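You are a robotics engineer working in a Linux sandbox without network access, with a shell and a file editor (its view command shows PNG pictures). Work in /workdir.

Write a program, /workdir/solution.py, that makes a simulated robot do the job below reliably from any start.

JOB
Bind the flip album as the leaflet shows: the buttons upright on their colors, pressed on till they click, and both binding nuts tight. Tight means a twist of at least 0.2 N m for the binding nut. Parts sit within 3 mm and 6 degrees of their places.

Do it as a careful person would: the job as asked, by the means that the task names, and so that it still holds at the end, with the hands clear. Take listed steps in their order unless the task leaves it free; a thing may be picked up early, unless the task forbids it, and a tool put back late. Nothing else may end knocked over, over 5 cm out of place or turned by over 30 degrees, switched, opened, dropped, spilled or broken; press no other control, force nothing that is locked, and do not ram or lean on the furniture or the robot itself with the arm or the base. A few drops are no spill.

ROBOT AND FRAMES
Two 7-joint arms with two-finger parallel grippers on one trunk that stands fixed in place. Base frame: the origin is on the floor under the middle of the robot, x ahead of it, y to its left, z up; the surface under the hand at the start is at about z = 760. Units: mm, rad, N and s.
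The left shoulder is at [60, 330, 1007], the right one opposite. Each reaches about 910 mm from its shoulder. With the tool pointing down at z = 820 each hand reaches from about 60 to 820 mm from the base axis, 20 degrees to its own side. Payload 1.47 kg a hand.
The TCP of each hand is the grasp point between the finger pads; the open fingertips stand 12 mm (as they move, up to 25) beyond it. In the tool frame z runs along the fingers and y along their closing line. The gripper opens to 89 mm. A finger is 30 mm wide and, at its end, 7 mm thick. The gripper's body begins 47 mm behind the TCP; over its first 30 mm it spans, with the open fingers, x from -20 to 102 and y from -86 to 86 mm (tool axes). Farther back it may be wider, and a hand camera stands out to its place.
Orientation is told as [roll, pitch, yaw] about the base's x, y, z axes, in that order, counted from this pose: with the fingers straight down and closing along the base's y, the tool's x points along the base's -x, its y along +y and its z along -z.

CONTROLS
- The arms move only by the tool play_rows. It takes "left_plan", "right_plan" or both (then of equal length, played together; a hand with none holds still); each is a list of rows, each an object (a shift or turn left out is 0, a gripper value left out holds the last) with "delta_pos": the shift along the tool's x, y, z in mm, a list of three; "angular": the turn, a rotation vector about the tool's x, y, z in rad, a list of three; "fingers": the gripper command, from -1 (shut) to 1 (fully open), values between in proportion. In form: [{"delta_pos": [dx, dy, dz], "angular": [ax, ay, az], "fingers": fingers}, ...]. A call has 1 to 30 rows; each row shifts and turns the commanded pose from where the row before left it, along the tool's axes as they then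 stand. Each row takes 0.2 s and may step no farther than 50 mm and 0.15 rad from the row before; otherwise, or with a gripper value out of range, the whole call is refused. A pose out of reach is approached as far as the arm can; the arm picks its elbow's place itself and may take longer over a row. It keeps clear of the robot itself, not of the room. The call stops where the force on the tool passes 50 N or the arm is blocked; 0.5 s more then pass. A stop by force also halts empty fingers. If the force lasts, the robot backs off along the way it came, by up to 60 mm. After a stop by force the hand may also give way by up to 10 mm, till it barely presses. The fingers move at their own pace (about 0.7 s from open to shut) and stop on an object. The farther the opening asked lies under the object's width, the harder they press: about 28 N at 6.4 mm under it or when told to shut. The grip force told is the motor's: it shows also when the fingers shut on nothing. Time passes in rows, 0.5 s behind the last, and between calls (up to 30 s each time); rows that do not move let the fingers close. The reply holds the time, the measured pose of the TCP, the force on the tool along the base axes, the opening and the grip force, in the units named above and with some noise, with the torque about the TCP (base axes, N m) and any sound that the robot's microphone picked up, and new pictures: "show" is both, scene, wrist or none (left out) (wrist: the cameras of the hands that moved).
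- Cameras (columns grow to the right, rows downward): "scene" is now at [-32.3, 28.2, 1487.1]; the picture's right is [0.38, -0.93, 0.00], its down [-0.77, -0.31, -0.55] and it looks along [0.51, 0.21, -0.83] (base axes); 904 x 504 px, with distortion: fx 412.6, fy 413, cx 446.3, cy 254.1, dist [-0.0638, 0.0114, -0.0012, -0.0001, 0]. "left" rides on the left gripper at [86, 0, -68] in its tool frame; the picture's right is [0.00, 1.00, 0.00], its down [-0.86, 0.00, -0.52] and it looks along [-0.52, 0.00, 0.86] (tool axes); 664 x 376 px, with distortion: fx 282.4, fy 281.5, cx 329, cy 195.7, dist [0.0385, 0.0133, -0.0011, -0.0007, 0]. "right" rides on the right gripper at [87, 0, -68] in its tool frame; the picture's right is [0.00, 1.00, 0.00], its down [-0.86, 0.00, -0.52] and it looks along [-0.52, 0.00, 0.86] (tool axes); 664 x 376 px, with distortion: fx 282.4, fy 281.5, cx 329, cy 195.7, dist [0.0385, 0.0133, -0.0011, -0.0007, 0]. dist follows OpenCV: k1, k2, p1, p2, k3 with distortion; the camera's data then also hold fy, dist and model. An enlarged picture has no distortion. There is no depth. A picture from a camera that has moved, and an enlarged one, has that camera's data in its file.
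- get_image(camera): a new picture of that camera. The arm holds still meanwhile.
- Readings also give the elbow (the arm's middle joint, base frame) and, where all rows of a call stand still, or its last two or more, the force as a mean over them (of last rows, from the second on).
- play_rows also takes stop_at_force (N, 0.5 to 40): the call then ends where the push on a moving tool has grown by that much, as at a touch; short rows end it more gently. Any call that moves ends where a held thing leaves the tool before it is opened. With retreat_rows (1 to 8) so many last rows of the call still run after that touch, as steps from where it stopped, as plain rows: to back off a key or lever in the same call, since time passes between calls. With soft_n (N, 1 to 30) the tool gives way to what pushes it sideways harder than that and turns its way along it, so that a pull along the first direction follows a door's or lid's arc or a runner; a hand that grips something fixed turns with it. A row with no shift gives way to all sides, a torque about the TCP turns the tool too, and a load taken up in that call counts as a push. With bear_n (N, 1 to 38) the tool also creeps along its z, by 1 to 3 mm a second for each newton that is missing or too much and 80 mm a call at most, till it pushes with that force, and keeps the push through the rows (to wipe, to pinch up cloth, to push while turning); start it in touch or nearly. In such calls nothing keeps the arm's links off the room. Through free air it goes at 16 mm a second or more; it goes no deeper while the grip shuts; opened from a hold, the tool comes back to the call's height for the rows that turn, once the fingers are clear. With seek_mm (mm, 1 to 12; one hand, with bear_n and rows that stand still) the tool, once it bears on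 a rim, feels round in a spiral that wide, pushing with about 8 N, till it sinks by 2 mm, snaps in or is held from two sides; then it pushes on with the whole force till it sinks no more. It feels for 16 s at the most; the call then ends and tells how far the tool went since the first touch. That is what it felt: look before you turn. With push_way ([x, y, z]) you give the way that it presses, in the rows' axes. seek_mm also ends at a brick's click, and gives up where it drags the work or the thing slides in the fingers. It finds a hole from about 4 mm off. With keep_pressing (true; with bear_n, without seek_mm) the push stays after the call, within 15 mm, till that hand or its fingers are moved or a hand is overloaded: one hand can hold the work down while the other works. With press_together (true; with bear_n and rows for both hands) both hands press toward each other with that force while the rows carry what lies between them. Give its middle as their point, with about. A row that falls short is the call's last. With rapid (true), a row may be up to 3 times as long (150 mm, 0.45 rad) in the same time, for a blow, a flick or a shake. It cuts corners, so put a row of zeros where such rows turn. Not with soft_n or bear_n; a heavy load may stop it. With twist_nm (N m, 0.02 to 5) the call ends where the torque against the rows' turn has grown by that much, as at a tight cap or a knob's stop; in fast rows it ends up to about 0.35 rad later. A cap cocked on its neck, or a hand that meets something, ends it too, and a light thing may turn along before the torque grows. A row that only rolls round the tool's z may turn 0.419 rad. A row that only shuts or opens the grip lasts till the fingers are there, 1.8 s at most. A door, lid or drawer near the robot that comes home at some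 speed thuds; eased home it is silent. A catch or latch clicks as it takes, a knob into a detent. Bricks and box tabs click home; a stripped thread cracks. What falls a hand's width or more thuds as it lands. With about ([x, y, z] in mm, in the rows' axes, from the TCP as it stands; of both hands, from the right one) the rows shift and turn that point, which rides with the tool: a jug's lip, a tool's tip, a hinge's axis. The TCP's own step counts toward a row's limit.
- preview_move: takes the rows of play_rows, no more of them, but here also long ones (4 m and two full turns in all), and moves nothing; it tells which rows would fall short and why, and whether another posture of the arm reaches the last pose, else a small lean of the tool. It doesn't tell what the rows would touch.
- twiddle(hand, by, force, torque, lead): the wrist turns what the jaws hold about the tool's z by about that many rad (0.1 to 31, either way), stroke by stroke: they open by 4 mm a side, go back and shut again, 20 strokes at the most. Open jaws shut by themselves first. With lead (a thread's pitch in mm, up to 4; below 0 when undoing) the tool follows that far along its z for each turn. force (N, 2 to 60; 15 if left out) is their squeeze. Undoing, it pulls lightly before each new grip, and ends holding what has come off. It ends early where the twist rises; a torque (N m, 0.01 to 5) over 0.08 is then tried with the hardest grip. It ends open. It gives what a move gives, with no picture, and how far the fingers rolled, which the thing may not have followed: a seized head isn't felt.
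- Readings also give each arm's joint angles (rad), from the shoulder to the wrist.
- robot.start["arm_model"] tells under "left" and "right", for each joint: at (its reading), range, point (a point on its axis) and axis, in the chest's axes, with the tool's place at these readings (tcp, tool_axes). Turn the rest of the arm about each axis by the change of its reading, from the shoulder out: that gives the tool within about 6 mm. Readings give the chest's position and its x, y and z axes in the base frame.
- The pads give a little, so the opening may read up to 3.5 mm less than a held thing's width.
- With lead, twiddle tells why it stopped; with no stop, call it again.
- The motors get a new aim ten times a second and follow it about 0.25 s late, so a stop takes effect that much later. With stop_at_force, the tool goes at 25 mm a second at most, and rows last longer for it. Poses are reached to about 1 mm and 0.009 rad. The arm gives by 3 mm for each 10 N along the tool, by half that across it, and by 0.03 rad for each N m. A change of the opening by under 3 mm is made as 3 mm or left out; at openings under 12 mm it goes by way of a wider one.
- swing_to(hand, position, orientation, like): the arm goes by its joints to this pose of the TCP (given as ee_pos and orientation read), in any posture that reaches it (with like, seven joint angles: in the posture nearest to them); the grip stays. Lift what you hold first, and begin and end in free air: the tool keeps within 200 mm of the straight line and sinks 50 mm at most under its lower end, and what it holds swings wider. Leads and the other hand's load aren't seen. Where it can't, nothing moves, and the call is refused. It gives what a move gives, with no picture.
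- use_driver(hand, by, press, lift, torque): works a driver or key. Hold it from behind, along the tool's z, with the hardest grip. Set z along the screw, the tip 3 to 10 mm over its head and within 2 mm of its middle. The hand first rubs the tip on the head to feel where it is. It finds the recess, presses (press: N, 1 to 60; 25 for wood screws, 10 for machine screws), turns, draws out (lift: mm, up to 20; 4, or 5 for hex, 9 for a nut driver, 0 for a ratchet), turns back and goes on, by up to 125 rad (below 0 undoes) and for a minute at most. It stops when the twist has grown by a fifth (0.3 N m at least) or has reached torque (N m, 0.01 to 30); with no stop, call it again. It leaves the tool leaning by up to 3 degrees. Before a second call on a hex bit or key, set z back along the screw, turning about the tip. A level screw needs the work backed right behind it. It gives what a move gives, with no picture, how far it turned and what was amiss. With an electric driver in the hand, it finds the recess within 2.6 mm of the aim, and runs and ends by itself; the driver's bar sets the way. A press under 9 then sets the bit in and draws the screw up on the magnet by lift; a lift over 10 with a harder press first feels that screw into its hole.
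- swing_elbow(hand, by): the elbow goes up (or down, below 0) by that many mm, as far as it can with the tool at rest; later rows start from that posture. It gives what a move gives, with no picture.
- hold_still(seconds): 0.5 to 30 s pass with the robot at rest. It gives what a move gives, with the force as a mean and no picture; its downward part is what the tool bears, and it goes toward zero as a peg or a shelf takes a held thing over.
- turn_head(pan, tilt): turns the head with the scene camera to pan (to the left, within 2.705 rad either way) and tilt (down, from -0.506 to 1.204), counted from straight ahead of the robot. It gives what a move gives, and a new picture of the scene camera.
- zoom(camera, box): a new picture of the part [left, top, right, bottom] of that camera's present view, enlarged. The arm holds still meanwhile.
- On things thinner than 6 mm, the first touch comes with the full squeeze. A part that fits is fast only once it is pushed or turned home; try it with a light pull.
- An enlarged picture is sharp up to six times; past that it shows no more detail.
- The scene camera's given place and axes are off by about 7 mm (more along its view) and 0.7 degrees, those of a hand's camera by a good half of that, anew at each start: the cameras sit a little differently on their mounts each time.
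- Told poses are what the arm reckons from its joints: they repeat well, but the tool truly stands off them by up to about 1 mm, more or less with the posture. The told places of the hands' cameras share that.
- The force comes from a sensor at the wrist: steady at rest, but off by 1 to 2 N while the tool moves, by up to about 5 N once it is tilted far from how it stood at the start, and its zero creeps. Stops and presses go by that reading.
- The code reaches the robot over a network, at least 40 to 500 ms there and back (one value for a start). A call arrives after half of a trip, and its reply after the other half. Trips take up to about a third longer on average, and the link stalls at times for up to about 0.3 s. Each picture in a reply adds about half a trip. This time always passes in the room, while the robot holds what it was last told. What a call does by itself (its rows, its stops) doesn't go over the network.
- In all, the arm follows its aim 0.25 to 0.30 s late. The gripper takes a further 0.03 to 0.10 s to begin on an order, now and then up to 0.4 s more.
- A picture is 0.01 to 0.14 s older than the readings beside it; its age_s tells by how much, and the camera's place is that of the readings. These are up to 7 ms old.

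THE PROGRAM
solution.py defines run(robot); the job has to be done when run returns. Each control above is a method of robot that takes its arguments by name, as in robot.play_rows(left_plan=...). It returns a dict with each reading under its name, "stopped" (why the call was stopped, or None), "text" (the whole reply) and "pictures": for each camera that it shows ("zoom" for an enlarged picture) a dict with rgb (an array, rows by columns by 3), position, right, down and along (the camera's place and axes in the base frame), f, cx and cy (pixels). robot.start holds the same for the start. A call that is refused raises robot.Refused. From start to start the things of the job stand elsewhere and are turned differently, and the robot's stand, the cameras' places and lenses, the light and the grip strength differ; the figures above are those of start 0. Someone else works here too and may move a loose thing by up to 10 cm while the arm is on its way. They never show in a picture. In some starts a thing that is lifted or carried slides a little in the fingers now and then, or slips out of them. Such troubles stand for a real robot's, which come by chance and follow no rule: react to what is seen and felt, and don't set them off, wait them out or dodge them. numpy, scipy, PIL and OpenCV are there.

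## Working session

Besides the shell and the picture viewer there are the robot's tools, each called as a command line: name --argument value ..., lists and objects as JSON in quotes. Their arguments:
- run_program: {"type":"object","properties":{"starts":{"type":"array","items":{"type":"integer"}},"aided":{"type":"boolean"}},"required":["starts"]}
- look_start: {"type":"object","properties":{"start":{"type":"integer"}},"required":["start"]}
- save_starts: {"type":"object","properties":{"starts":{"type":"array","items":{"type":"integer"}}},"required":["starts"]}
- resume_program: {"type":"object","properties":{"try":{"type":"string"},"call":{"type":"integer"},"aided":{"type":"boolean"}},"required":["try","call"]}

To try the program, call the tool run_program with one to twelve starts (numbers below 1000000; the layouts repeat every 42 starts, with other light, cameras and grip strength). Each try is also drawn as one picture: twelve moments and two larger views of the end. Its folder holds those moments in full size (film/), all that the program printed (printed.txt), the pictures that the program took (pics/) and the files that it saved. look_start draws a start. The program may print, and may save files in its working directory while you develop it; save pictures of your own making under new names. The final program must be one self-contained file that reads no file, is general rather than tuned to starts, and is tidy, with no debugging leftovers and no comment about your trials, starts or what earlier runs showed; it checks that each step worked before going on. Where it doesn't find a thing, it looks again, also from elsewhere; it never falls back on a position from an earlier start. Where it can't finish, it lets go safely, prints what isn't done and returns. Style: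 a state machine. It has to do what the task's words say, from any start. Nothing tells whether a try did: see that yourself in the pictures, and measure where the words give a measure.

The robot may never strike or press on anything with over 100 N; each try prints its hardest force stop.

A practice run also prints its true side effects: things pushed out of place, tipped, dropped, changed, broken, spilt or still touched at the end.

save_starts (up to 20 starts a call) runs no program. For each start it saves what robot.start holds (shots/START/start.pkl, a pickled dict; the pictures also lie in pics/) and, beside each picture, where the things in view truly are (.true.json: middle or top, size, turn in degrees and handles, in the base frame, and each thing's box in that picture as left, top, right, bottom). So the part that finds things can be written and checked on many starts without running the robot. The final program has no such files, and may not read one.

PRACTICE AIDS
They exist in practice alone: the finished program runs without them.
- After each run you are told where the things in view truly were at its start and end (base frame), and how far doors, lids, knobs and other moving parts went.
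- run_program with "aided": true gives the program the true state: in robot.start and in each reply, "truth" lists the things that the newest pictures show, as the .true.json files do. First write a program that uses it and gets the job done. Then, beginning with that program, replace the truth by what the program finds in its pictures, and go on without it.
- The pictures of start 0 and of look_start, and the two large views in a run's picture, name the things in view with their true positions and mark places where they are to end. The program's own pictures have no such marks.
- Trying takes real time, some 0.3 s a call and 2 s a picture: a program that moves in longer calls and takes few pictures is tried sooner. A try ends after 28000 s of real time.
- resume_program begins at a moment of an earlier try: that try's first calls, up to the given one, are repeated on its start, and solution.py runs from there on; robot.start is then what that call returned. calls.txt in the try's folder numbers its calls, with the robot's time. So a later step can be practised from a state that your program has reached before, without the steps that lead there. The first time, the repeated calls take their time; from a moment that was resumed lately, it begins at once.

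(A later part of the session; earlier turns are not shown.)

```bash
cd /workdir; cat src/00_head* src/10* src/20*
```

```text
"""Binds the flip album as its leaflet shows.

The head camera finds the board and the parts on and round it. Each part is then measured with a hand
camera, picked up, measured again in the fingers, and put in its place under force control; a look at
the album confirms each step. A part that lies badly or out of the placing hand's reach is first set
down on a free spot of the board. Units: mm, rad, N and N m; poses are 4 x 4 matrices in the base frame.
"""
from collections import Counter, namedtuple
from contextlib import suppress
from functools import lru_cache
from itertools import combinations, islice, product

import cv2
import numpy as np
from scipy.ndimage import maximum_filter1d
from scipy.spatial import cKDTree
from scipy.spatial.transform import Rotation

# The workplace
TABLE_Z = 760.0
BOARD_HALF = (114.4, 405.0)
BOARD_DEPTH = 6.0
BOARD_Z = TABLE_Z + BOARD_DEPTH
RISER_Z = BOARD_Z + 9           # pages, spacers and washers are laid out on risers
RAIL_Y = 30.0                   # those of the spacers are two rails, this far to either side
CLUTTER_Z = TABLE_Z + 11        # the top of the flat things that lie on the table
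WALL_X = BOARD_HALF[0] + 40     # this far behind the board's middle things stand that lean away from it
WALL_SLOPE, WALL_GAPS = 0.3, 40.0  # and between them there are gaps that deep

# The album, whose frame lies in the middle of the back cover's top face, with x toward the posts
ALBUM_Z = BOARD_Z + 14.8
POST_X, POST_Y, POST_HEIGHT = 20.0, 40.0, 53.1
PEG_X, PEG_HEIGHT, FIELD_RADIUS = -13.0, 4.4, 12.42
THREAD_PITCH, THREAD_LENGTH, NUT_TEETH = 1.0, 8.8, 24
NUT_ENTRY = 2.6                 # how far a nut slides over its post before the thread begins
NUT_RUN = 18.0                  # how far a nut is run down at a time
NUT_TWIST, LEAST_TWIST = 0.28, 0.23  # the twist that a nut is given, and the least that counts as tight

# The robot
SHOULDER = np.array([60.0, 330.0, 1007.0])
WRIST_LENGTH, SHOULDER_OFFSET = 247.0, 76.0
FOLDED_LENGTH, ARM_LENGTH = 250.0, 630.0  # from the shoulder to the wrist
TRUNK_X = 165.0                 # the wrist stays ahead of this
MAX_ROLL = 2.7                  # of the last joint, either way
LOW_ELBOW = -0.7                # the second joint's angle under which reaching out would wind the shoulder round
POSTURE = (0.0, -0.7, -0.45, 2.18, -0.3, 1.5)  # of the first six joints at rest
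GIVE = 0.5                      # of the arm along the tool, in mm for each N
FULL_OPENING, LOOKING_OPENING, TIP_OPENING = 89.0, 70.0, 10.0
CAMERA_PLACE, CAMERA_TILT = (86.5, 0, -67.5), 0.544
UP = np.array([0.0, 0.0, 1.0])
DOWN = np.diag([-1.0, 1.0, -1.0, 1.0])
PARK = np.array([330.0, 540.0, 1060.0])

# Handling
SQUEEZE, RELEASE = 7.0, 4.0     # the opening asked under a part's width to hold it, and over it to let go
CLEARANCE = 10.0                # over everything on the way
LOWEST_TRAVEL = BOARD_Z + 26
MOST_TOOL_TILT, MOST_LEAN = 0.8, 1.25  # as it picks a part up, and as it sets one down
MOST_DROP, RIGHTING_DROP = 3.0, 20.0   # how far over the ground it lets go of a part, and of an overturned one
MOST_SKEW = 0.04                # of a button that counts as upright
TOUCH, PUSH, PRESS = 3.0, 8.0, 28.0
MAKESHIFT = 10                  # the penalty of a hold that is only used when there is no other way
MAX_SETBACKS, MAX_RELAYS = 20, 12      # in one step of the leaflet

# Pictures
FAINTEST_EDGE, FAIR_EDGE, CLEAR_EDGE = 0.8, 3.0, 5.0


class Setback(Exception):
    """Something went otherwise than planned."""


class OutOfSight(Setback):
    """No hand camera can be brought to a place."""


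# ---------------------------------------------------------------- poses (4 x 4, mm and rad)

def pose(place=(0, 0, 0), turn=(0, 0, 0)):
    """The pose with that origin, turned by that rotation vector."""
    T = np.eye(4)
    T[:3, :3] = cv2.Rodrigues(np.array(turn, float))[0]
    T[:3, 3] = place
    return T


def level(x, y, z, yaw=0.0):
    return pose((x, y, z), (0, 0, yaw))


def shifted(T, by):
    return pose(by) @ T


def turned(T, pivot, turn):
    return pose(pivot, turn) @ shifted(T, -pivot)


def moved(T, points):
    return np.asarray(points, float) @ T[:3, :3].T + T[:3, 3]


def turn_of(T):
    return Rotation.from_matrix(T[:3, :3]).as_rotvec()


def yaw_of(T):
    """The turn about the vertical that is left once the lean of a z-up pose is taken out."""
    return np.arctan2(T[1, 0] - T[0, 1], T[0, 0] + T[1, 1])


def lean_of(T):
    """The level rotation vector that tips the vertical onto the pose's z."""
    return turn_of(T @ pose(turn=(0, 0, -yaw_of(T))))


def tilt_of(T):
    return np.arccos(np.clip(T[2, 2], -1, 1))


def wrapped(angle):
    return (angle + np.pi) % (2 * np.pi) - np.pi


def apart(A, B):
    """The level distance between two poses."""
    return np.hypot(*(A[:2, 3] - B[:2, 3]))


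def levelled(T, z=None):
    return level(T[0, 3], T[1, 3], T[2, 3] if z is None else z, yaw_of(T))


def raised(T, by):
    return shifted(T, (0, 0, by))


def ring(radius, count):
    """Level vectors of that length, evenly all round."""
    return [radius * np.array([np.cos(a), np.sin(a), 0]) for a in np.arange(count) * 2 * np.pi / count]


# ---------------------------------------------------------------- pictures and edge fitting

def told_camera(picture):
    u, _, v = np.linalg.svd(np.array([picture['right'], picture['down'], picture['along']]).T)
    T = pose(picture['position'])
    T[:3, :3] = u @ v
    return T


class View:
    """A picture, free of distortion, and the pose of the camera that took it."""

    def __init__(self, picture, camera=None):
        self.camera = told_camera(picture) if camera is None else camera
        self.f = picture['f']
        self.centre = np.array([picture['cx'], picture['cy']])
        self.rgb = np.ascontiguousarray(picture['rgb'])
        if picture.get('dist') is not None:
            lens = np.array([[self.f, 0, picture['cx']], [0, self.f, picture['cy']], [0, 0, 1]])
            actual = lens.copy()
            actual[1, 1] = picture.get('fy', self.f)
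            self.rgb = cv2.undistort(self.rgb, actual, np.array(picture['dist'], float), None, lens)
        self.size = np.array(self.rgb.shape[1::-1])
        self.tone = toned(self.rgb, 1.0)
        self.hidden = np.zeros(self.rgb.shape[:2], np.uint8)

    def project(self, points):
        d = (np.asarray(points, float) - self.camera[:3, 3]) @ self.camera[:3, :3]
        return d[..., :2] / np.maximum(d[..., 2:], 1.0) * self.f + self.centre

    def shows(self, uv, border=3):
        inside = np.all((uv >= border) & (uv < self.size - 1 - border), axis=-1)
        u, v = np.moveaxis(np.clip(uv, 0, self.size - 1).astype(int), -1, 0)
        return inside & (self.hidden[v, u] == 0)

    def hide(self, points):
        hull = cv2.convexHull(np.clip(self.project(points), -1e4, 1e4).astype(np.int32))
        cv2.fillConvexPoly(self.hidden, hull, 1)

    def slid(self, T, z):
        """The pose that looks the same as T but lies at height z."""
        ray = T[:3, 3] - self.camera[:3, 3]
        return shifted(T, ray * (z - T[2, 3]) / ray[2])

    def mm_per_pixel(self, point):
        return (point - self.camera[:3, 3]) @ self.camera[:3, 2] / self.f

    def flattened(self, T, half, step):
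        """The plane z = 0 of T as seen from above (rows along x, columns along y), and where it shows."""
        xs, ys = (np.arange(-round(h / step), round(h / step) + 1) * step for h in half)
        uv = self.project(moved(T, np.stack(np.broadcast_arrays(xs[:, None], ys[None], 0.0), -1)))
        shrink = step / self.mm_per_pixel(T[:3, 3])
        source = cv2.GaussianBlur(self.rgb, (0, 0), 0.35 * shrink) if shrink > 1.5 else self.rgb
        flat = cv2.remap(source, uv.astype(np.float32), None, cv2.INTER_LINEAR, borderMode=cv2.BORDER_REPLICATE)
        return flat, self.shows(uv)

    def edges(self, points, tangents, reach):
        """For each model point: the image normal, the offset along it to the best edge, whether the
        point is in sight, and how clear that edge is (0 to 1)."""
        uv = self.project(points)
        along = self.project(points + 0.01 * tangents) - uv
        along /= np.linalg.norm(along, axis=1, keepdims=True) + 1e-12
        normal = along[:, ::-1] * (1, -1)
        steps = np.arange(-reach - 1.5, reach + 1.6, 0.5)
        line = uv[:, None] + steps[None, :, None] * normal[:, None]
        profile = np.mean([cv2.remap(self.tone, (line + k * along[:, None]).astype(np.float32), None,
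                                     cv2.INTER_LINEAR, borderMode=cv2.BORDER_REPLICATE)
                           for k in (-3, -1.5, 0, 1.5, 3)], axis=0)
        slope = np.linalg.norm(profile[:, 2:] - profile[:, :-2], axis=2)
        steps, middle = steps[2:-2], slope[:, 1:-1]
        peak = (middle >= slope[:, :-2]) & (middle >= slope[:, 2:]) & (middle > FAINTEST_EDGE)
        merit = peak * np.sqrt(middle) * np.exp(-(steps / reach) ** 2)
        i, j = np.arange(len(uv)), merit.argmax(1)
        a, b, c = slope[i, j], slope[i, j + 1], slope[i, j + 2]
        offset = steps[j] + np.clip(0.25 * (a - c) / np.minimum(a - 2 * b + c, -1e-6), -0.5, 0.5)
        shown = self.shows(uv)
        return normal, offset, shown, (shown & (merit[i, j] > 0)) * b * b / (b * b + FAIR_EDGE ** 2)


def toned(rgb, blur):
    """Brightness on a scale on which edges in shadow count nearly as much as lit ones."""
    return cv2.GaussianBlur(16 * np.sqrt(rgb.astype(np.float32) + 4), (0, 0), blur)


def refine(views, outline, T, spread, reaches):
    """Fits the pose T of an outline to the edges in the views.

    outline(view, eye) gives points and tangents in the thing's frame; spread tells how far T may be off
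    (three shifts, three turns); reaches are the search widths in mm. Returns the pose and the share of
    the outline that lies on edges.
    """
    spread = np.array(spread, float)
    nudges = np.eye(6) * (0.05, 0.05, 0.05, 0.001, 0.001, 0.001)
    x = np.zeros(6)
    for reach in (*reaches, reaches[-1]):
        now, columns = T @ pose(x[:3], x[3:]), []
        for view in views:
            points, tangents = outline(view, moved(np.linalg.inv(now), view.camera[:3, 3]))
            pixels = max(2.0, reach / view.mm_per_pixel(now[:3, 3]))
            normal, *found = view.edges(moved(now, points), tangents @ now[:3, :3].T, pixels)
            uv = view.project(moved(now, points))
            slopes = [((view.project(moved(T @ pose(*np.split(x + n, 2)), points)) - uv) * normal).sum(1) / n.max()
                      for n in nudges]
            columns.append((np.array(slopes).T, *found))
        J, gap, shown, clear = map(np.concatenate, zip(*columns))
        if clear.sum() < 8:
            return T, 0.0
        step, scale = np.zeros(6), max(0.5, pixels / 4)
        for _ in range(6):
            weight = clear / (scale ** 2 + (gap - J @ step) ** 2)
            step = np.linalg.solve(J.T @ (J * weight[:, None]) + np.diag(spread ** -2),
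                                   J.T @ (gap * weight) - x / spread ** 2)
        x += step
    on_edge = np.abs(gap - J @ step) < max(1.0, 0.15 / views[0].mm_per_pixel(T[:3, 3]))
    return T @ pose(x[:3], x[3:]), clear[on_edge].sum() / shown.sum()


def edge_field(flat, shown):
    """Edge directions (as the cosine and sine of the doubled angle), at about equal weight for all edges."""
    tone = toned(flat, 0.7)
    dx, dy = (cv2.Sobel(tone, cv2.CV_32F, *order, scale=1 / 8) for order in ((0, 1), (1, 0)))
    weight = cv2.erode(shown.astype(np.uint8), np.ones((5, 5))) / ((dx * dx + dy * dy).sum(2) + CLEAR_EDGE ** 2)
    return [cv2.GaussianBlur((c.sum(2) * weight).astype(np.float32), (0, 0), 0.7)
            for c in (dx * dx - dy * dy, 2 * dx * dy)]


def match(field, step, outline, yaws, eye):
    """How well an outline, as it looks from eye, fits at each cell of an edge field, and at which yaw best."""
    best, best_yaw = np.full(field[0].shape, -1, np.float32), np.zeros(field[0].shape, np.float32)
    for yaw in yaws:
        spun = level(0, 0, 0, yaw)
        points, tangents = (a @ spun[:3, :3].T for a in outline(eye @ spun[:3, :3]))
        flat, ahead = ((eye + (p - eye) * np.clip(eye[2] / (eye[2] - p[:, 2:]), 0.5, 2))[:, :2]
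                       for p in (points, points + 0.01 * tangents))
        angle = 2 * np.arctan2(*(ahead - flat).T[::-1]) + np.pi
        cells = np.round(flat / step).astype(int)
        half = np.abs(cells).max(0)
        score = 0
        for channel, weights in zip(field, (np.cos(angle), np.sin(angle))):
            kernel = np.zeros(2 * half + 1, np.float32)
            np.add.at(kernel, tuple((cells + half).T), weights / len(points))
            score = score + cv2.filter2D(channel, -1, kernel, borderType=cv2.BORDER_CONSTANT)
        best_yaw[score > best] = yaw
        best = np.maximum(best, score)
    return best, best_yaw


def peaks(score, step, gap, count):
    """The highest places of a map, at least gap mm apart, as (score, x, y, cell) counted from its middle."""
    score, found = score.copy(), []
    for _ in range(count):
        cell = np.unravel_index(score.argmax(), score.shape)
        found.append((float(score[cell]), *((np.array(cell) - np.array(score.shape) // 2) * step), cell))
        cv2.circle(score, (int(cell[1]), int(cell[0])), int(gap / step), -9.0, -1)
    return found


def candidates(view, outline, guesses, within, yaws, step, count):
    """Searches round each guessed pose, in its plane, for so many matches. Returns their poses, best first."""
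    finds = []
    for guess in guesses:
        eye = moved(np.linalg.inv(guess), view.camera[:3, 3])
        extent = np.max([np.abs(moved(level(0, 0, 0, yaw), outline(eye)[0])) for yaw in yaws], axis=(0, 1))
        field = edge_field(*view.flattened(guess, extent[:2] + extent[2] + within + 2, step))
        score, yaw = match(field, step, outline, yaws, eye)
        near = tuple(slice(n // 2 - int(within / step), n // 2 + int(within / step) + 1) for n in score.shape)
        finds += [(value, guess @ level(x, y, 0, yaw[near][cell]))
                  for value, x, y, cell in peaks(score[near], step, 4 * step, count)]
    return [T for _, T in sorted(finds, key=lambda find: -find[0])]


def polished(view, outline, T, spread, step):
    """Fits a match that was found on a grid of that step. Returns pose and score."""
    return refine([view], lambda _, eye: outline(eye), T, spread, step * np.array([2.0, 1.4, 0.9, 0.7]))


def locate(view, outline, guesses, within, yaws, spread, step=0.6, tries=3):
    """The best fit (pose and score) round the guessed poses."""
    finds = candidates(view, outline, guesses, within, yaws, step, max(2, tries // len(guesses)))
    return max((polished(view, outline, T, spread, step) for T in finds[:tries]), key=lambda fit: fit[1])
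```

```bash
cd /workdir; cat src/15* src/30* src/35*
```

```text
# ---------------------------------------------------------------- outlines (points, tangents) and solids

def joined(*outlines):
    return tuple(np.vstack(group) for group in zip(*outlines))


def line(a, b, pitch=2.0):
    a, b = np.array(a, float), np.array(b, float)
    length = np.linalg.norm(b - a)
    n = max(1, round(length / pitch))
    return a + (np.arange(n)[:, None] + 0.5) / n * (b - a), np.tile((b - a) / length, (n, 1))


def polygon(corners, pitch=0.55):
    points = np.array([(*map(float, corner.split(',')), 0) for corner in corners.split()])
    return joined(*(line(a, b, pitch) for a, b in zip(points, np.roll(points, 1, 0))))


def arc(x, y, z, radius, middle=0.0, half=np.pi, pitch=1.0):
    n = max(6, round(2 * half * radius / pitch))
    a = middle + half * (2 * (np.arange(n) + 0.5) / n - 1)
    return (np.c_[x + radius * np.cos(a), y + radius * np.sin(a), np.full(n, z)],
            np.c_[-np.sin(a), np.cos(a), np.zeros(n)])


def box(x, y, z, half_x, half_y, corner=3.0, pitch=2.0, eye=None, depth=0.0):
    """A level rectangle; with eye and depth, the silhouette of the block under it."""
    sides = []
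    for s in (-1, 1):
        zx, zy = (z - depth * (eye is not None and s * (eye[k] - (x, y)[k]) > (half_x, half_y)[k]) for k in (0, 1))
        sides += [line((x + s * half_x, y - half_y + corner, zx), (x + s * half_x, y + half_y - corner, zx), pitch),
                  line((x - half_x + corner, y + s * half_y, zy), (x + half_x - corner, y + s * half_y, zy), pitch)]
    return joined(*sides)


def facing(eye, x, y, radius):
    """The middle and the half width (angles) of the side of an upright cylinder that shows from eye."""
    away = np.hypot(eye[0] - x, eye[1] - y)
    return np.arctan2(eye[1] - y, eye[0] - x), np.arccos(min(0.99, radius / max(away, 1e-6)))


def flanks(eye, x, y, top, bottom, radius):
    """The two lines that bound an upright cylinder as seen from eye."""
    toward, half = facing(eye, x, y, radius)
    spots = [(x + radius * np.cos(toward + s * half), y + radius * np.sin(toward + s * half)) for s in (-1, 1)]
    return joined(*(line((*spot, top), (*spot, bottom), 1.0) for spot in spots))


def drum(eye, radius, top, bottom):
    """The silhouette of a cylinder about the z axis."""
    toward, half = facing(eye, 0, 0, radius)
    rims = [arc(0, 0, z, radius, toward + np.pi, np.pi - half) if shown else arc(0, 0, z, radius, toward, half)
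            for z, shown in ((top, eye[2] > top), (bottom, eye[2] < bottom))]
    return joined(*rims, flanks(eye, 0, 0, top, bottom, radius))


def knurl(z, radius, middle=0.0, half=np.pi):
    """A toothed rim about the z axis."""
    a = np.arange(2 * NUT_TEETH + 1) * np.pi / NUT_TEETH
    corners = radius * (1 - 0.045 * (np.arange(len(a)) % 2))[:, None] * np.c_[np.cos(a), np.sin(a), 0 * a] + (0, 0, z)
    sides, shown = np.diff(corners, axis=0), np.abs(wrapped(a[1:] - middle)) <= half
    return (corners[:-1] + sides / 2)[shown], (sides / np.linalg.norm(sides, axis=1, keepdims=True))[shown]


def unhidden(outline, eye, drums, ways=(1,)):
    """What shows of an outline from eye past these cylinders (radius, top, bottom) about the z axis.
    With ways (1, -1), what stands in front of them is left out as well: their silhouette remains."""
    points, tangents = outline
    rays = (eye - points) / np.linalg.norm(eye - points, axis=1, keepdims=True)
    x, y, z = (points + np.outer(ways, np.r_[0.6, span(1.3, 26, 1.5)]).reshape(-1, 1, 1) * rays).T
    hidden = np.any([(np.hypot(x, y) < radius) & (z < top) & (z > bottom) for radius, top, bottom in drums], axis=(0, 2))
    return points[~hidden], tangents[~hidden]


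def span(low, high, pitch):
    return np.linspace(low, high, int(np.ceil(abs(high - low) / pitch)) + 1)


def lattice(xs, ys, zs):
    return np.stack(np.meshgrid(xs, ys, zs), -1).reshape(-1, 3)


def block(x, y, half_x, half_y, top, bottom=None):
    """Points that fill a block."""
    return lattice(span(x - half_x, x + half_x, 0.9), span(y - half_y, y + half_y, 0.9),
                   span(top, top if bottom is None else bottom, 3.0))


def cylinder(x, y, radius, top, bottom=None):
    points = block(x, y, radius, radius, top, bottom)
    return points[np.hypot(points[:, 0] - x, points[:, 1] - y) <= radius + 0.2]


# ---------------------------------------------------------------- the kinds of parts
# A part's frame lies in the middle of its top face, with x toward the posts once it is in the album.
# Colours are shares of red and green (red, green and blue add up to 3) next to those of the board's wood,
# in dim and in bright light.

# A way to hold a part: the point between the pads, the tool's headings, the part's width there, how far
# the fingertips may go beyond that point, how far the tool may stand off it sideways, a penalty, and how
# far the tool may be pitched from straight down.
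PITCHES = (0, *(sign * pitch for pitch in (0.08, 0.18, 0.3, 0.45, 0.6, 0.75) for sign in (1, -1)))
Hold = namedtuple('Hold', 'centre headings width depths offsets cost pitches', defaults=[PITCHES])
RIGHTING = np.array([0.5, 0.6])  # a part picked up with the tool pitched so far can be given a quarter turn,
FLIPPING = np.pi - np.array([0.6, 0.68])  # and with it pitched so far a thin one can be tipped over from upside down
OVERTURNED, UPSIDE_DOWN = (np.pi / 2, -np.pi / 2, np.pi), np.pi + np.array([0, -0.3, 0.3])
ACROSS, ALONG = (np.pi / 2, -np.pi / 2), (0.0, np.pi)
ALL_ROUND, HALF_ROUND = np.radians(np.arange(0, 360, 15)), np.radians(np.arange(0, 180, 3))
FINE_SWINGS = np.linspace(-0.28, 0.28, 15)
BARE_CARD = ((1.02, 0.99),)     # the colour of a sheet's underside


def unlike(shades, colour):
    return np.min([np.linalg.norm(colour - shade, axis=-1) for shade in shades], axis=0)


class Kind:
    """Each kind gives its outline(eye); a round one that for standing upright, and its shape(eye) from any side."""
    round = False
    period = 2 * np.pi          # the turn after which it looks the same
    seat_turns = (0.0,)         # the turns at which it may go into the album
    leans = ring(0.14, 4)       # how it may lie when it doesn't lie level
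    topples = ()                # the tilts at which a round one lies when it is overturned,
    props = (0, 0.52)           # and by how much it may be propped up from those
    rights_itself = 0.0         # the greatest tilt from which it falls upright when it is let go
    spin = 0.45                 # how far it may turn as it falls
    swings = (0, -0.15, 0.15, -0.3, 0.3)  # how it may turn between the fingers
    seat_tilt = 0.2             # how far the tool may lean when it puts it in place
    seat_margin = 0             # the room that the fingers need there,
    seat_drop = MOST_DROP       # and how far over its place they may let go of it
    leeway = 3.6                # how far off its place's height it may show
    vagueness = (0.05, 4)       # how far a close view may have its tilt and its height off
    least_score = 0.68
    faint = 0.0                 # the share of an overturned one's outline that hardly shows
    spread = (2, 2, 3, 0.12, 0.12, 0.1)  # how far a fit may shift and turn it
    riser = holes = np.zeros((0, 3))

    def middle(self, T):
        return moved(T, (0, 0, -self.depth / 2))

    def heights(self, seat):
        """How far over its seat it meets what it goes onto, and how far over it it comes to rest."""
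        return POST_HEIGHT + self.depth - seat[2, 3], 0.0

    def seated(self, miss):
        """Whether it counts as in its place when it shows at this pose, counted from there."""
        return np.hypot(*miss[:2, 3]) < 4 and abs(miss[2, 3]) < self.leeway and tilt_of(miss) < 0.1

    def yaws(self, within):
        """The turns to try when its yaw is known to within so much."""
        pitch = min(0.2, self.period / 3) if self.round else 0.035
        return np.arange(-min(within, self.period / 2), min(within, self.period / 2), pitch) + pitch / 2


class Sheet(Kind):
    """A page or the front cover."""
    spread, swings, rights_itself = (2, 2, 3, 0.05, 0.05, 0.03), FINE_SWINGS, 1.35
    holes = lattice([POST_X], [-POST_Y, POST_Y], [0])

    def __init__(self, name, shades, depth, marks, reliefs, holds=()):
        self.name, self.shades, self.depth = name, shades, depth
        self.edges = joined(box(0, 0, 0, 29, 60), *(arc(*hole, 3.42) for hole in self.holes), marks)
        self.underside = joined(box(0, 0, -depth, 29, 60, pitch=3), *(arc(x, y, -depth, 3.42, pitch=0.5) for x, y, _ in self.holes))
        self.body = np.vstack([block(0, 0, 29, 60, 0, -depth), *reliefs])
        self.riser = block(0, 0, 14, 45, -depth)
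        self.holds = [Hold((0, 0, -depth), ACROSS, 58, (3.5, 2), (0, -15, 15, -28, 28), 0),
                      Hold((0, 0, -depth), ACROSS, 58, (-0.3,), (0, -15, 15, -28, 28), MAKESHIFT),
                      Hold((0, 0, 0), ACROSS, 58, (3.5, 2), (-12, 12, -28, 28), 0, FLIPPING),
                      *(Hold((0, y, 0), ACROSS, 58, (3.5, 2, 0.3), (0,), MAKESHIFT + abs(y) / 16, UPSIDE_DOWN)
                        for y in (0, -25, 25, -40, 40, -54, 54)), *holds]

    def outline(self, eye):
        return self.edges if eye[2] > 0 else self.underside


def page(name, *shades):
    return Sheet(name, shades, 1.8, joined(box(-9, -28, 0, 16, 26), box(-9, -28, 6, 10.6, 20.6, 1.0)),
                 [block(-9, -28, 12, 22, 6), cylinder(-9.5, 27, 17, 6), block(-11, 27, 12, 22, 6)],
                 [Hold((-9, -22, 3), ACROSS, 21.2, (2.5, 1.5), (0,), 1.5, PITCHES[:5]),
                  Hold((-9, -28, 3), ALONG, 41.2, (2.5, 1.5), (0, -8, 8, -16, 16), MAKESHIFT, PITCHES[:5])])


class Spacer(Kind):
    name, depth, period, seat_turns = 'spacer', 6.0, np.pi, (0.0, np.pi)
    least_score, spread, swings, spin = 0.75, (2, 2, 3, 0.05, 0.008, 0.03), FINE_SWINGS, 1.0
    body, holes = block(0, 0, 7, 56, 0, -6), lattice([0], [-POST_Y, POST_Y], [0])
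    riser = np.vstack([block(0, s * RAIL_Y, 22, 4, -6) for s in (-1, 1)])
    holds = [Hold((0, 0, -3), ACROSS, 14, (2.6, 1.6), (0, -8, 8), 0),
             Hold((0, 0, -3), ACROSS, 14, (2.6, 1.6, 0.6), (0, -16, 16, -30, 30), MAKESHIFT)]

    def outline(self, eye):
        return joined(box(0, 0, 0, 7, 56, 1.0, 1.5, eye, 6.0), *(arc(*hole, 3.45, pitch=0.6) for hole in self.holes))


class Washer(Kind):
    name, round, radius, depth, seat_turns = 'washer', True, 8.5, 3.6, ALL_ROUND
    leans, topples, props = ring(0.3, 4), (np.pi,), (0,)
    seat_margin, vagueness, least_score, rights_itself = 4, (0.15, 5), 0.6, 1.35
    shades = ((0.92, 0.97), (0.8, 0.93))
    body = cylinder(0, 0, 8.5, 0, -3.6)
    riser = np.vstack([cylinder(0, 0, 5.5, -3.6), cylinder(0, 0, 2.5, 4)])
    holds = [Hold((0, 0, -2), ALL_ROUND, 17, (4, 3), (0, -8, 8), 0),
             Hold((0, 0, -2), ALL_ROUND, 17, (1.3,), (0, -8, 8), MAKESHIFT),
             Hold((0, 0, -2), ALL_ROUND, 17, (4, 3), (0, -8, 8), 0, FLIPPING),
             Hold((0, 0, -2), ALL_ROUND, 17, (1.7,), (0, -8, 8), MAKESHIFT, (np.pi,))]
    rims = joined(*(arc(0, 0, z, radius, pitch=0.6) for z, radius in ((0, 3.42), (-0.74, 8.5), (-3.6, 8.0), (-3.6, 4.22))))

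    def yaws(self, within):
        return (0.0,)

    def outline(self, eye):
        return joined(drum(eye, 8.5, -0.74, -3.4), arc(0, 0, -0.74, 8.5, *facing(eye, 0, 0, 8.5)),
                      arc(0, 0, 0, 3.42, pitch=0.6))

    def shape(self, eye):
        return unhidden(joined(self.rims, flanks(eye, 0, 0, -0.74, -3.1, 8.5)), eye, [(7.9, -0.05, -3.55)])


class Button(Kind):
    round, radius, depth = True, 11.0, 10.0
    leans, topples = ring(0.5, 4), (np.pi / 2, np.pi)
    seat_tilt, seat_margin, seat_drop, leeway, least_score = 0.1, 2, -1, 2.2, 0.7
    body = cylinder(0, 0, 11, 0, -10)
    holds = [Hold((0, 0, -5), ACROSS, 22, (3, 1.5, 0), (0, -8, 8), 0),
             Hold((0, 0, -5), ALL_ROUND, 22, (3, 1.5, 0), (0, -8, 8), 0.4),
             Hold((0, 0, -5), ALL_ROUND, 22, (1.5, 0), (-12, 12), MAKESHIFT),
             Hold((0, 0, -5), ALL_ROUND, 22, (-1.3,), (0, -8, 8), MAKESHIFT + 1),
             Hold((0, 0, -5), ALL_ROUND, 22, (3, 1), (0, 4), 2, np.pi / 2 - RIGHTING),
             Hold((0, 0, -5), ALL_ROUND, 22, (1.5, 0.5), (-4, -8), 0, (np.pi - 0.37,)),
             Hold((0, 0, -5), ALL_ROUND, 22, (3, 1.5, 0), (0, -8, 8), MAKESHIFT, OVERTURNED)]
    rims = joined(*(arc(0, 0, z, radius) for z, radius in ((0, 10.2), (-0.8, 11), (-9.6, 11), (-10, 10.6))))

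    def __init__(self, name, shades, peg_y, *icon):
        self.name, self.shades, self.peg_y = name, shades, peg_y
        self.icon = joined(*map(polygon, icon))

    def outline(self, eye):
        return joined(drum(eye, 11, -0.8, -9.6), self.icon)

    def shape(self, eye):
        silhouette = unhidden(joined(self.rims, flanks(eye, 0, 0, -0.8, -9.6, 11)), eye,
                              [(10.93, -0.8, -9.6), (10.15, 0, -10)], (1, -1))
        return joined(silhouette, arc(0, 0, -9.2, 2.7, pitch=0.5)) if eye[2] < -25 else silhouette

    def heights(self, seat):
        return PEG_HEIGHT, PEG_HEIGHT - 0.7


class Nut(Kind):
    name, round, radius, depth, period, seat_turns = 'nut', True, 12.4, 18.0, 2 * np.pi / NUT_TEETH, ALL_ROUND
    leans, topples = ring(0.25, 4), (0.98, np.pi / 2, np.pi)
    seat_tilt, seat_drop, least_score, faint = 0.08, -1, 0.66, 0.08
    shades = ((1.42, 1.2), (1.3, 1.18))
    body = np.vstack([cylinder(0, 0, 12.4, 0, -9), cylinder(0, 0, 6, -9, -18)])
    holds = [Hold((0, 0, -4.5), ALL_ROUND, 24.8, (4, 2), (0, -8, 8), 0),
             Hold((0, 0, -4.5), ALL_ROUND, 24.8, (3, 1), (0, 4), 2, np.pi / 2 - RIGHTING),
             Hold((0, 0, -14.5), ALL_ROUND, 12, (0,), (0,), 0, np.pi - RIGHTING),
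             Hold((0, 0, -4.5), ALL_ROUND, 24.8, (3, 1.5), (0, -8, 8), MAKESHIFT, OVERTURNED),
             Hold((0, 0, -14.5), ALL_ROUND, 12, (3,), (0, -8, 8), MAKESHIFT, (np.pi,))]
    crown = joined(knurl(0, 11.57), knurl(-1, 12.58))
    rims = joined(crown, knurl(-8.2, 12.58), knurl(-9, 11.57),
                  *(arc(0, 0, z, radius, pitch=0.7) for z, radius in ((-9, 6), (-18, 6), (-18, 4.05))))

    def outline(self, eye):
        toward, half = facing(eye, 0, 0, 12.58)
        return joined(self.crown, knurl(-8.1, 12.58, toward, half - 0.1))

    def shape(self, eye):
        sides = flanks(eye, 0, 0, -1, -8.2, 12.5), flanks(eye, 0, 0, -9, -18, 6)
        return unhidden(joined(self.rims, *sides), eye, [(11.5, 0, -9), (5.9, -9, -18)])

    def heights(self, seat):
        entry, _ = super().heights(seat)
        return entry, entry - NUT_ENTRY


BUTTONS = [
    Button('pumpkin button', ((1.6, 0.96), (1.4, 0.95), (1.2, 0.95)), 42,
           '-6.8,3.9 -6.8,1.6 -7.4,0 -6.8,-1.6 -6.8,-3.9 -5.4,-5.7 -3.7,-6.6 -1.9,-6.85 0.9,-6.4 2.3,-5.6 3.5,-4.1 '
           '3.6,-1.7 3.9,-1.1 7,-1.6 7.2,0 4,0.8 3.6,1.7 3.5,4.1 2.3,5.6 0.9,6.4 -1.9,6.85 -3.7,6.6 -5.4,5.7',
           '-0.95,-3.95 -0.95,-1.3 1.7,-2.65', '-0.95,3.95 -0.95,1.3 1.7,2.65'),
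    Button('ghost button', ((0.85, 0.7), (0.95, 0.72)), 14,
           '-7.4,5.55 -7.4,-5.55 -1.5,-4.6 -0.2,-6.4 1.1,-6.9 1.7,-6.3 1.15,-4.2 4.4,-3.75 5.8,-3.1 7,-1.6 7.4,0 '
           '7,1.6 5.8,3.1 4.4,3.75 1.15,4.2 1.7,6.3 1.1,6.9 -0.2,6.4 -1.5,4.6'),
    Button('cat button', ((0.9, 1.36), (0.93, 1.27)), -14,
           '-7.4,-3.9 -6.5,-4.1 -5.9,-5.9 -2.7,-6.9 0.7,-5.5 0.5,-4 -2.8,-5 -4.9,-4.4 -5.4,-2.8 -3.6,-3.2 -1.8,-3.1 '
           '-0.3,-2.3 0.8,-1 2.4,-2.3 7.3,-2.2 5.6,0.4 5.6,3.2 7.3,5.8 2.4,5.9 0.9,4.6 -0.3,6 -2.4,6.8 -4.1,6.8 '
           '-6,6.1 -7.4,6.1'),
    Button('bat button', ((1.24, 1.22), (1.07, 1.17), (0.9, 1.1)), -42,
           '-0.25,-8.3 4.1,-4.6 1.3,-2.4 0.9,-1.2 4.2,-1 2.6,0 4.2,1 0.9,1.2 1.3,2.4 4.1,4.6 -0.25,8.3 -0.35,6.25 '
           '-3.1,5.15 -1.85,3.45 -4.1,2.15 -3.4,0.9 -4.5,0 -3.4,-0.9 -4.1,-2.15 -1.85,-3.45 -3.1,-5.15 -0.35,-6.25')]
BACK_COVER = page('back cover', (1.16, 1.04))
SHEETS = [page('green page', (0.91, 1.37)), page('cream page', (0.9, 0.99)),
          page('purple page', (0.85, 0.68)), page('orange page', (1.63, 0.97), (1.4, 0.95)),
          Sheet('front cover', ((0.83, 0.91),), 2.6,
                joined(*(arc(PEG_X, button.peg_y, 0, FIELD_RADIUS, pitch=1.5) for button in BUTTONS)),
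                [cylinder(PEG_X, button.peg_y, 2.5, PEG_HEIGHT) for button in BUTTONS],
                [Hold((PEG_X, 0, 2.2), ACROSS, 5, (1.7,), (0,), 2.5, (0,))])]
SPACER, WASHER, NUT = Spacer(), Washer(), Nut()

JIG = np.vstack([block(0, s * 65, 35, 4, 0.5) for s in (-1, 1)]
                + [block(r * 32, s * 58, 3, 11, 0.5) for r in (-1, 1) for s in (-1, 1)]
                + [cylinder(POST_X, s * POST_Y, 3, POST_HEIGHT) for s in (-1, 1)])


def board_outline(eye):
    return box(0, 0, 0, *BOARD_HALF, 5.0, 5.0, eye, BOARD_DEPTH)


def tip_outline(eye):
    """A post's tip: its flat top, the shoulder under its cone, and the thread down to its groove."""
    toward, half = facing(eye, 0, 0, 3)
    shoulder = np.arccos(max(-1.0, -0.6 * eye[2] / max(1.0, np.hypot(*eye[:2]))))
    return joined(arc(0, 0, 0, 2.0, pitch=0.25), arc(0, 0, -1.7, 3, toward, shoulder, 0.6),
                  flanks(eye, 0, 0, -1.7, -THREAD_LENGTH, 2.95), arc(0, 0, -THREAD_LENGTH, 3, toward, half - 0.2, 0.5))


def field_outline(eye):
    """The rim of the coloured field round a peg."""
    return arc(0, 0, 0, FIELD_RADIUS)


Step = namedtuple('Step', 'kind seat')


def leaflet():
    """The steps of the job: each part and its place in the album's frame."""
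    z = 0.0
    for sheet in SHEETS:
        yield Step(SPACER, level(POST_X, 0, z + SPACER.depth))
        z += SPACER.depth + sheet.depth
        yield Step(sheet, level(0, 0, z))
    for button in BUTTONS:
        yield Step(button, level(PEG_X, button.peg_y, z + button.depth))
    for kind in (WASHER, NUT):
        z += kind.depth
        for side in (1, -1):
            yield Step(kind, level(POST_X, side * POST_Y, z))


STEPS = list(leaflet())


# ---------------------------------------------------------------- what is known of the workplace

class Part:
    def __init__(self, kind, T):
        self.kind, self.pose = kind, T
        self.seen_by = []       # the hands that have just measured it from near by,
        self.offset = np.zeros(3)  # and how far off this pose it then showed

    @property
    def middle(self):
        return self.kind.middle(self.pose)

    @property
    def body(self):
        return moved(self.pose, self.kind.body)


class Relief:
    """The heights of everything round the board, on a grid of 1 mm."""
    HALF = np.array([300, 640])

    def __init__(self, board, wall, points):
        self.board, self.wall, self.frame = board, wall, np.linalg.inv(levelled(board, 0.0))
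        x, y = np.ogrid[-self.HALF[0]:self.HALF[0] + 1, -self.HALF[1]:self.HALF[1] + 1]
        on_board = (np.abs(x) <= BOARD_HALF[0]) & (np.abs(y) <= BOARD_HALF[1])
        z = np.maximum(np.where(on_board, BOARD_Z, TABLE_Z), TABLE_Z + (x - wall) / WALL_SLOPE).astype(np.float32)
        np.maximum.at(z, self.cells(points), points[:, 2])
        self.maps = {0: z}

    def cells(self, points):
        cells = np.clip(np.rint(moved(self.frame, points)[..., :2]).astype(int) + self.HALF, 0, 2 * self.HALF)
        return cells[..., 0], cells[..., 1]

    def heights(self, points, margin=0):
        """The greatest height within margin (whole mm) of each point."""
        if margin not in self.maps:
            self.maps[margin] = cv2.dilate(self.maps[0], cv2.getStructuringElement(cv2.MORPH_ELLIPSE, (2 * margin + 1,) * 2))
        return self.maps[margin][self.cells(points)]

    def room(self, points, margin=0):
        """How far these points may sink before one touches."""
        return (points[..., 2] - self.heights(points, margin)).min(-1)

    def overreach(self, points):
        """How far these points stand in the wall behind the board."""
        local = moved(self.frame, points)
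        return max(0.0, (local[:, 0] - WALL_X - WALL_SLOPE * (local[:, 2] - TABLE_Z)).max())


class Bench:
    def __init__(self, board):
        self.board, self.album = board, levelled(board, ALBUM_Z)
        self.risers, self.loose = [], []
        self.clutter = []       # points on other things that are in the way of the step at hand
        self.dragged = []       # from where and along which way a part has been dragged in that step
        self.set_down = []      # and where one has been set down
        self.wall = WALL_X      # is set back where the step at hand can't be done otherwise
        self.registered = False
        self.done = 0           # steps of the leaflet

    def move(self, by):
        """Moves the board with everything on it."""
        self.board, self.album = by @ self.board, by @ self.album
        for part in {*self.risers, *self.loose}:
            part.pose = by @ part.pose

    def seat(self, index=None):
        """A step's part in its place; by default that of the step at hand."""
        kind, seat = STEPS[self.done if index is None else index]
        return Part(kind, self.album @ seat)

    def bound(self):
        return [Part(BACK_COVER, self.album), *(self.seat(index) for index in range(self.done))]

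    def top_sheet(self):
        return [part for part in self.bound() if isinstance(part.kind, Sheet)][-1]

    def marks(self):
        """Where the album is measured for the step at hand: a button's field, or else the tips of the bare posts."""
        seat = self.seat()
        if seat.kind in BUTTONS:
            return [raised(seat.pose, -seat.kind.depth)]
        sides = (-1,) if self.bound()[-1].kind is NUT else (-1, 1)
        return [self.album @ level(POST_X, side * POST_Y, POST_HEIGHT) for side in sides]

    def wanted(self):
        return Counter(step.kind for step in STEPS[self.done:])

    def mistaken(self, part, sighting):
        """Whether what is taken for this part is another one, or a button's field, which looks like its underside."""
        _, seen, view = sighting
        if part.kind in BUTTONS and tilt_of(seen.pose) > MOST_TOOL_TILT:
            if any(apart(view.slid(level(*seen.middle), mark[2, 3]), mark) < 5 for mark in self.marks()):
                return True
        if part.kind in SHEETS and np.linalg.norm(seen.middle - self.top_sheet().middle) < 5:
            return True
        return any(same_place(seen, other) for other in self.bound() + self.loose if other.kind is part.kind and other is not part)

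    def update(self, part, sighting):
        """Takes over a closer measurement of a loose part; the riser that it lies on goes with it."""
        T, z = sighting.part.pose, RISER_Z + part.kind.depth
        if part in self.risers and tilt_of(T) < 0.12 and abs(T[2, 3] - z) < 4:
            part.pose = sighting.view.slid(levelled(T), z)
        else:
            self.risers = [Part(riser.kind, riser.pose) if riser is part else riser for riser in self.risers]
            part.pose = settled(sighting, self.ground(without=[part]), 0).pose
        offset = T[:3, 3] - part.pose[:3, 3]
        part.offset = offset * min(0.8, 1.5 / max(abs(offset[2]), 0.1))

    def things(self, without=(), plus=()):
        """Points on the jig, the parts and their risers."""
        parts = [part.body for part in (*self.bound(), *self.loose, *plus) if part not in without]
        return np.vstack([moved(self.album, JIG), *parts, *(moved(part.pose, part.kind.riser) for part in self.risers)])

    def ground(self, without=()):
        """What a loose part is known to be able to rest on."""
        return Relief(self.board, np.inf, self.things(without))

    def relief(self, without=(), plus=()):
        """What the hands keep clear of."""
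        return Relief(self.board, self.wall, np.vstack([self.things(without, plus), *self.clutter]))
```

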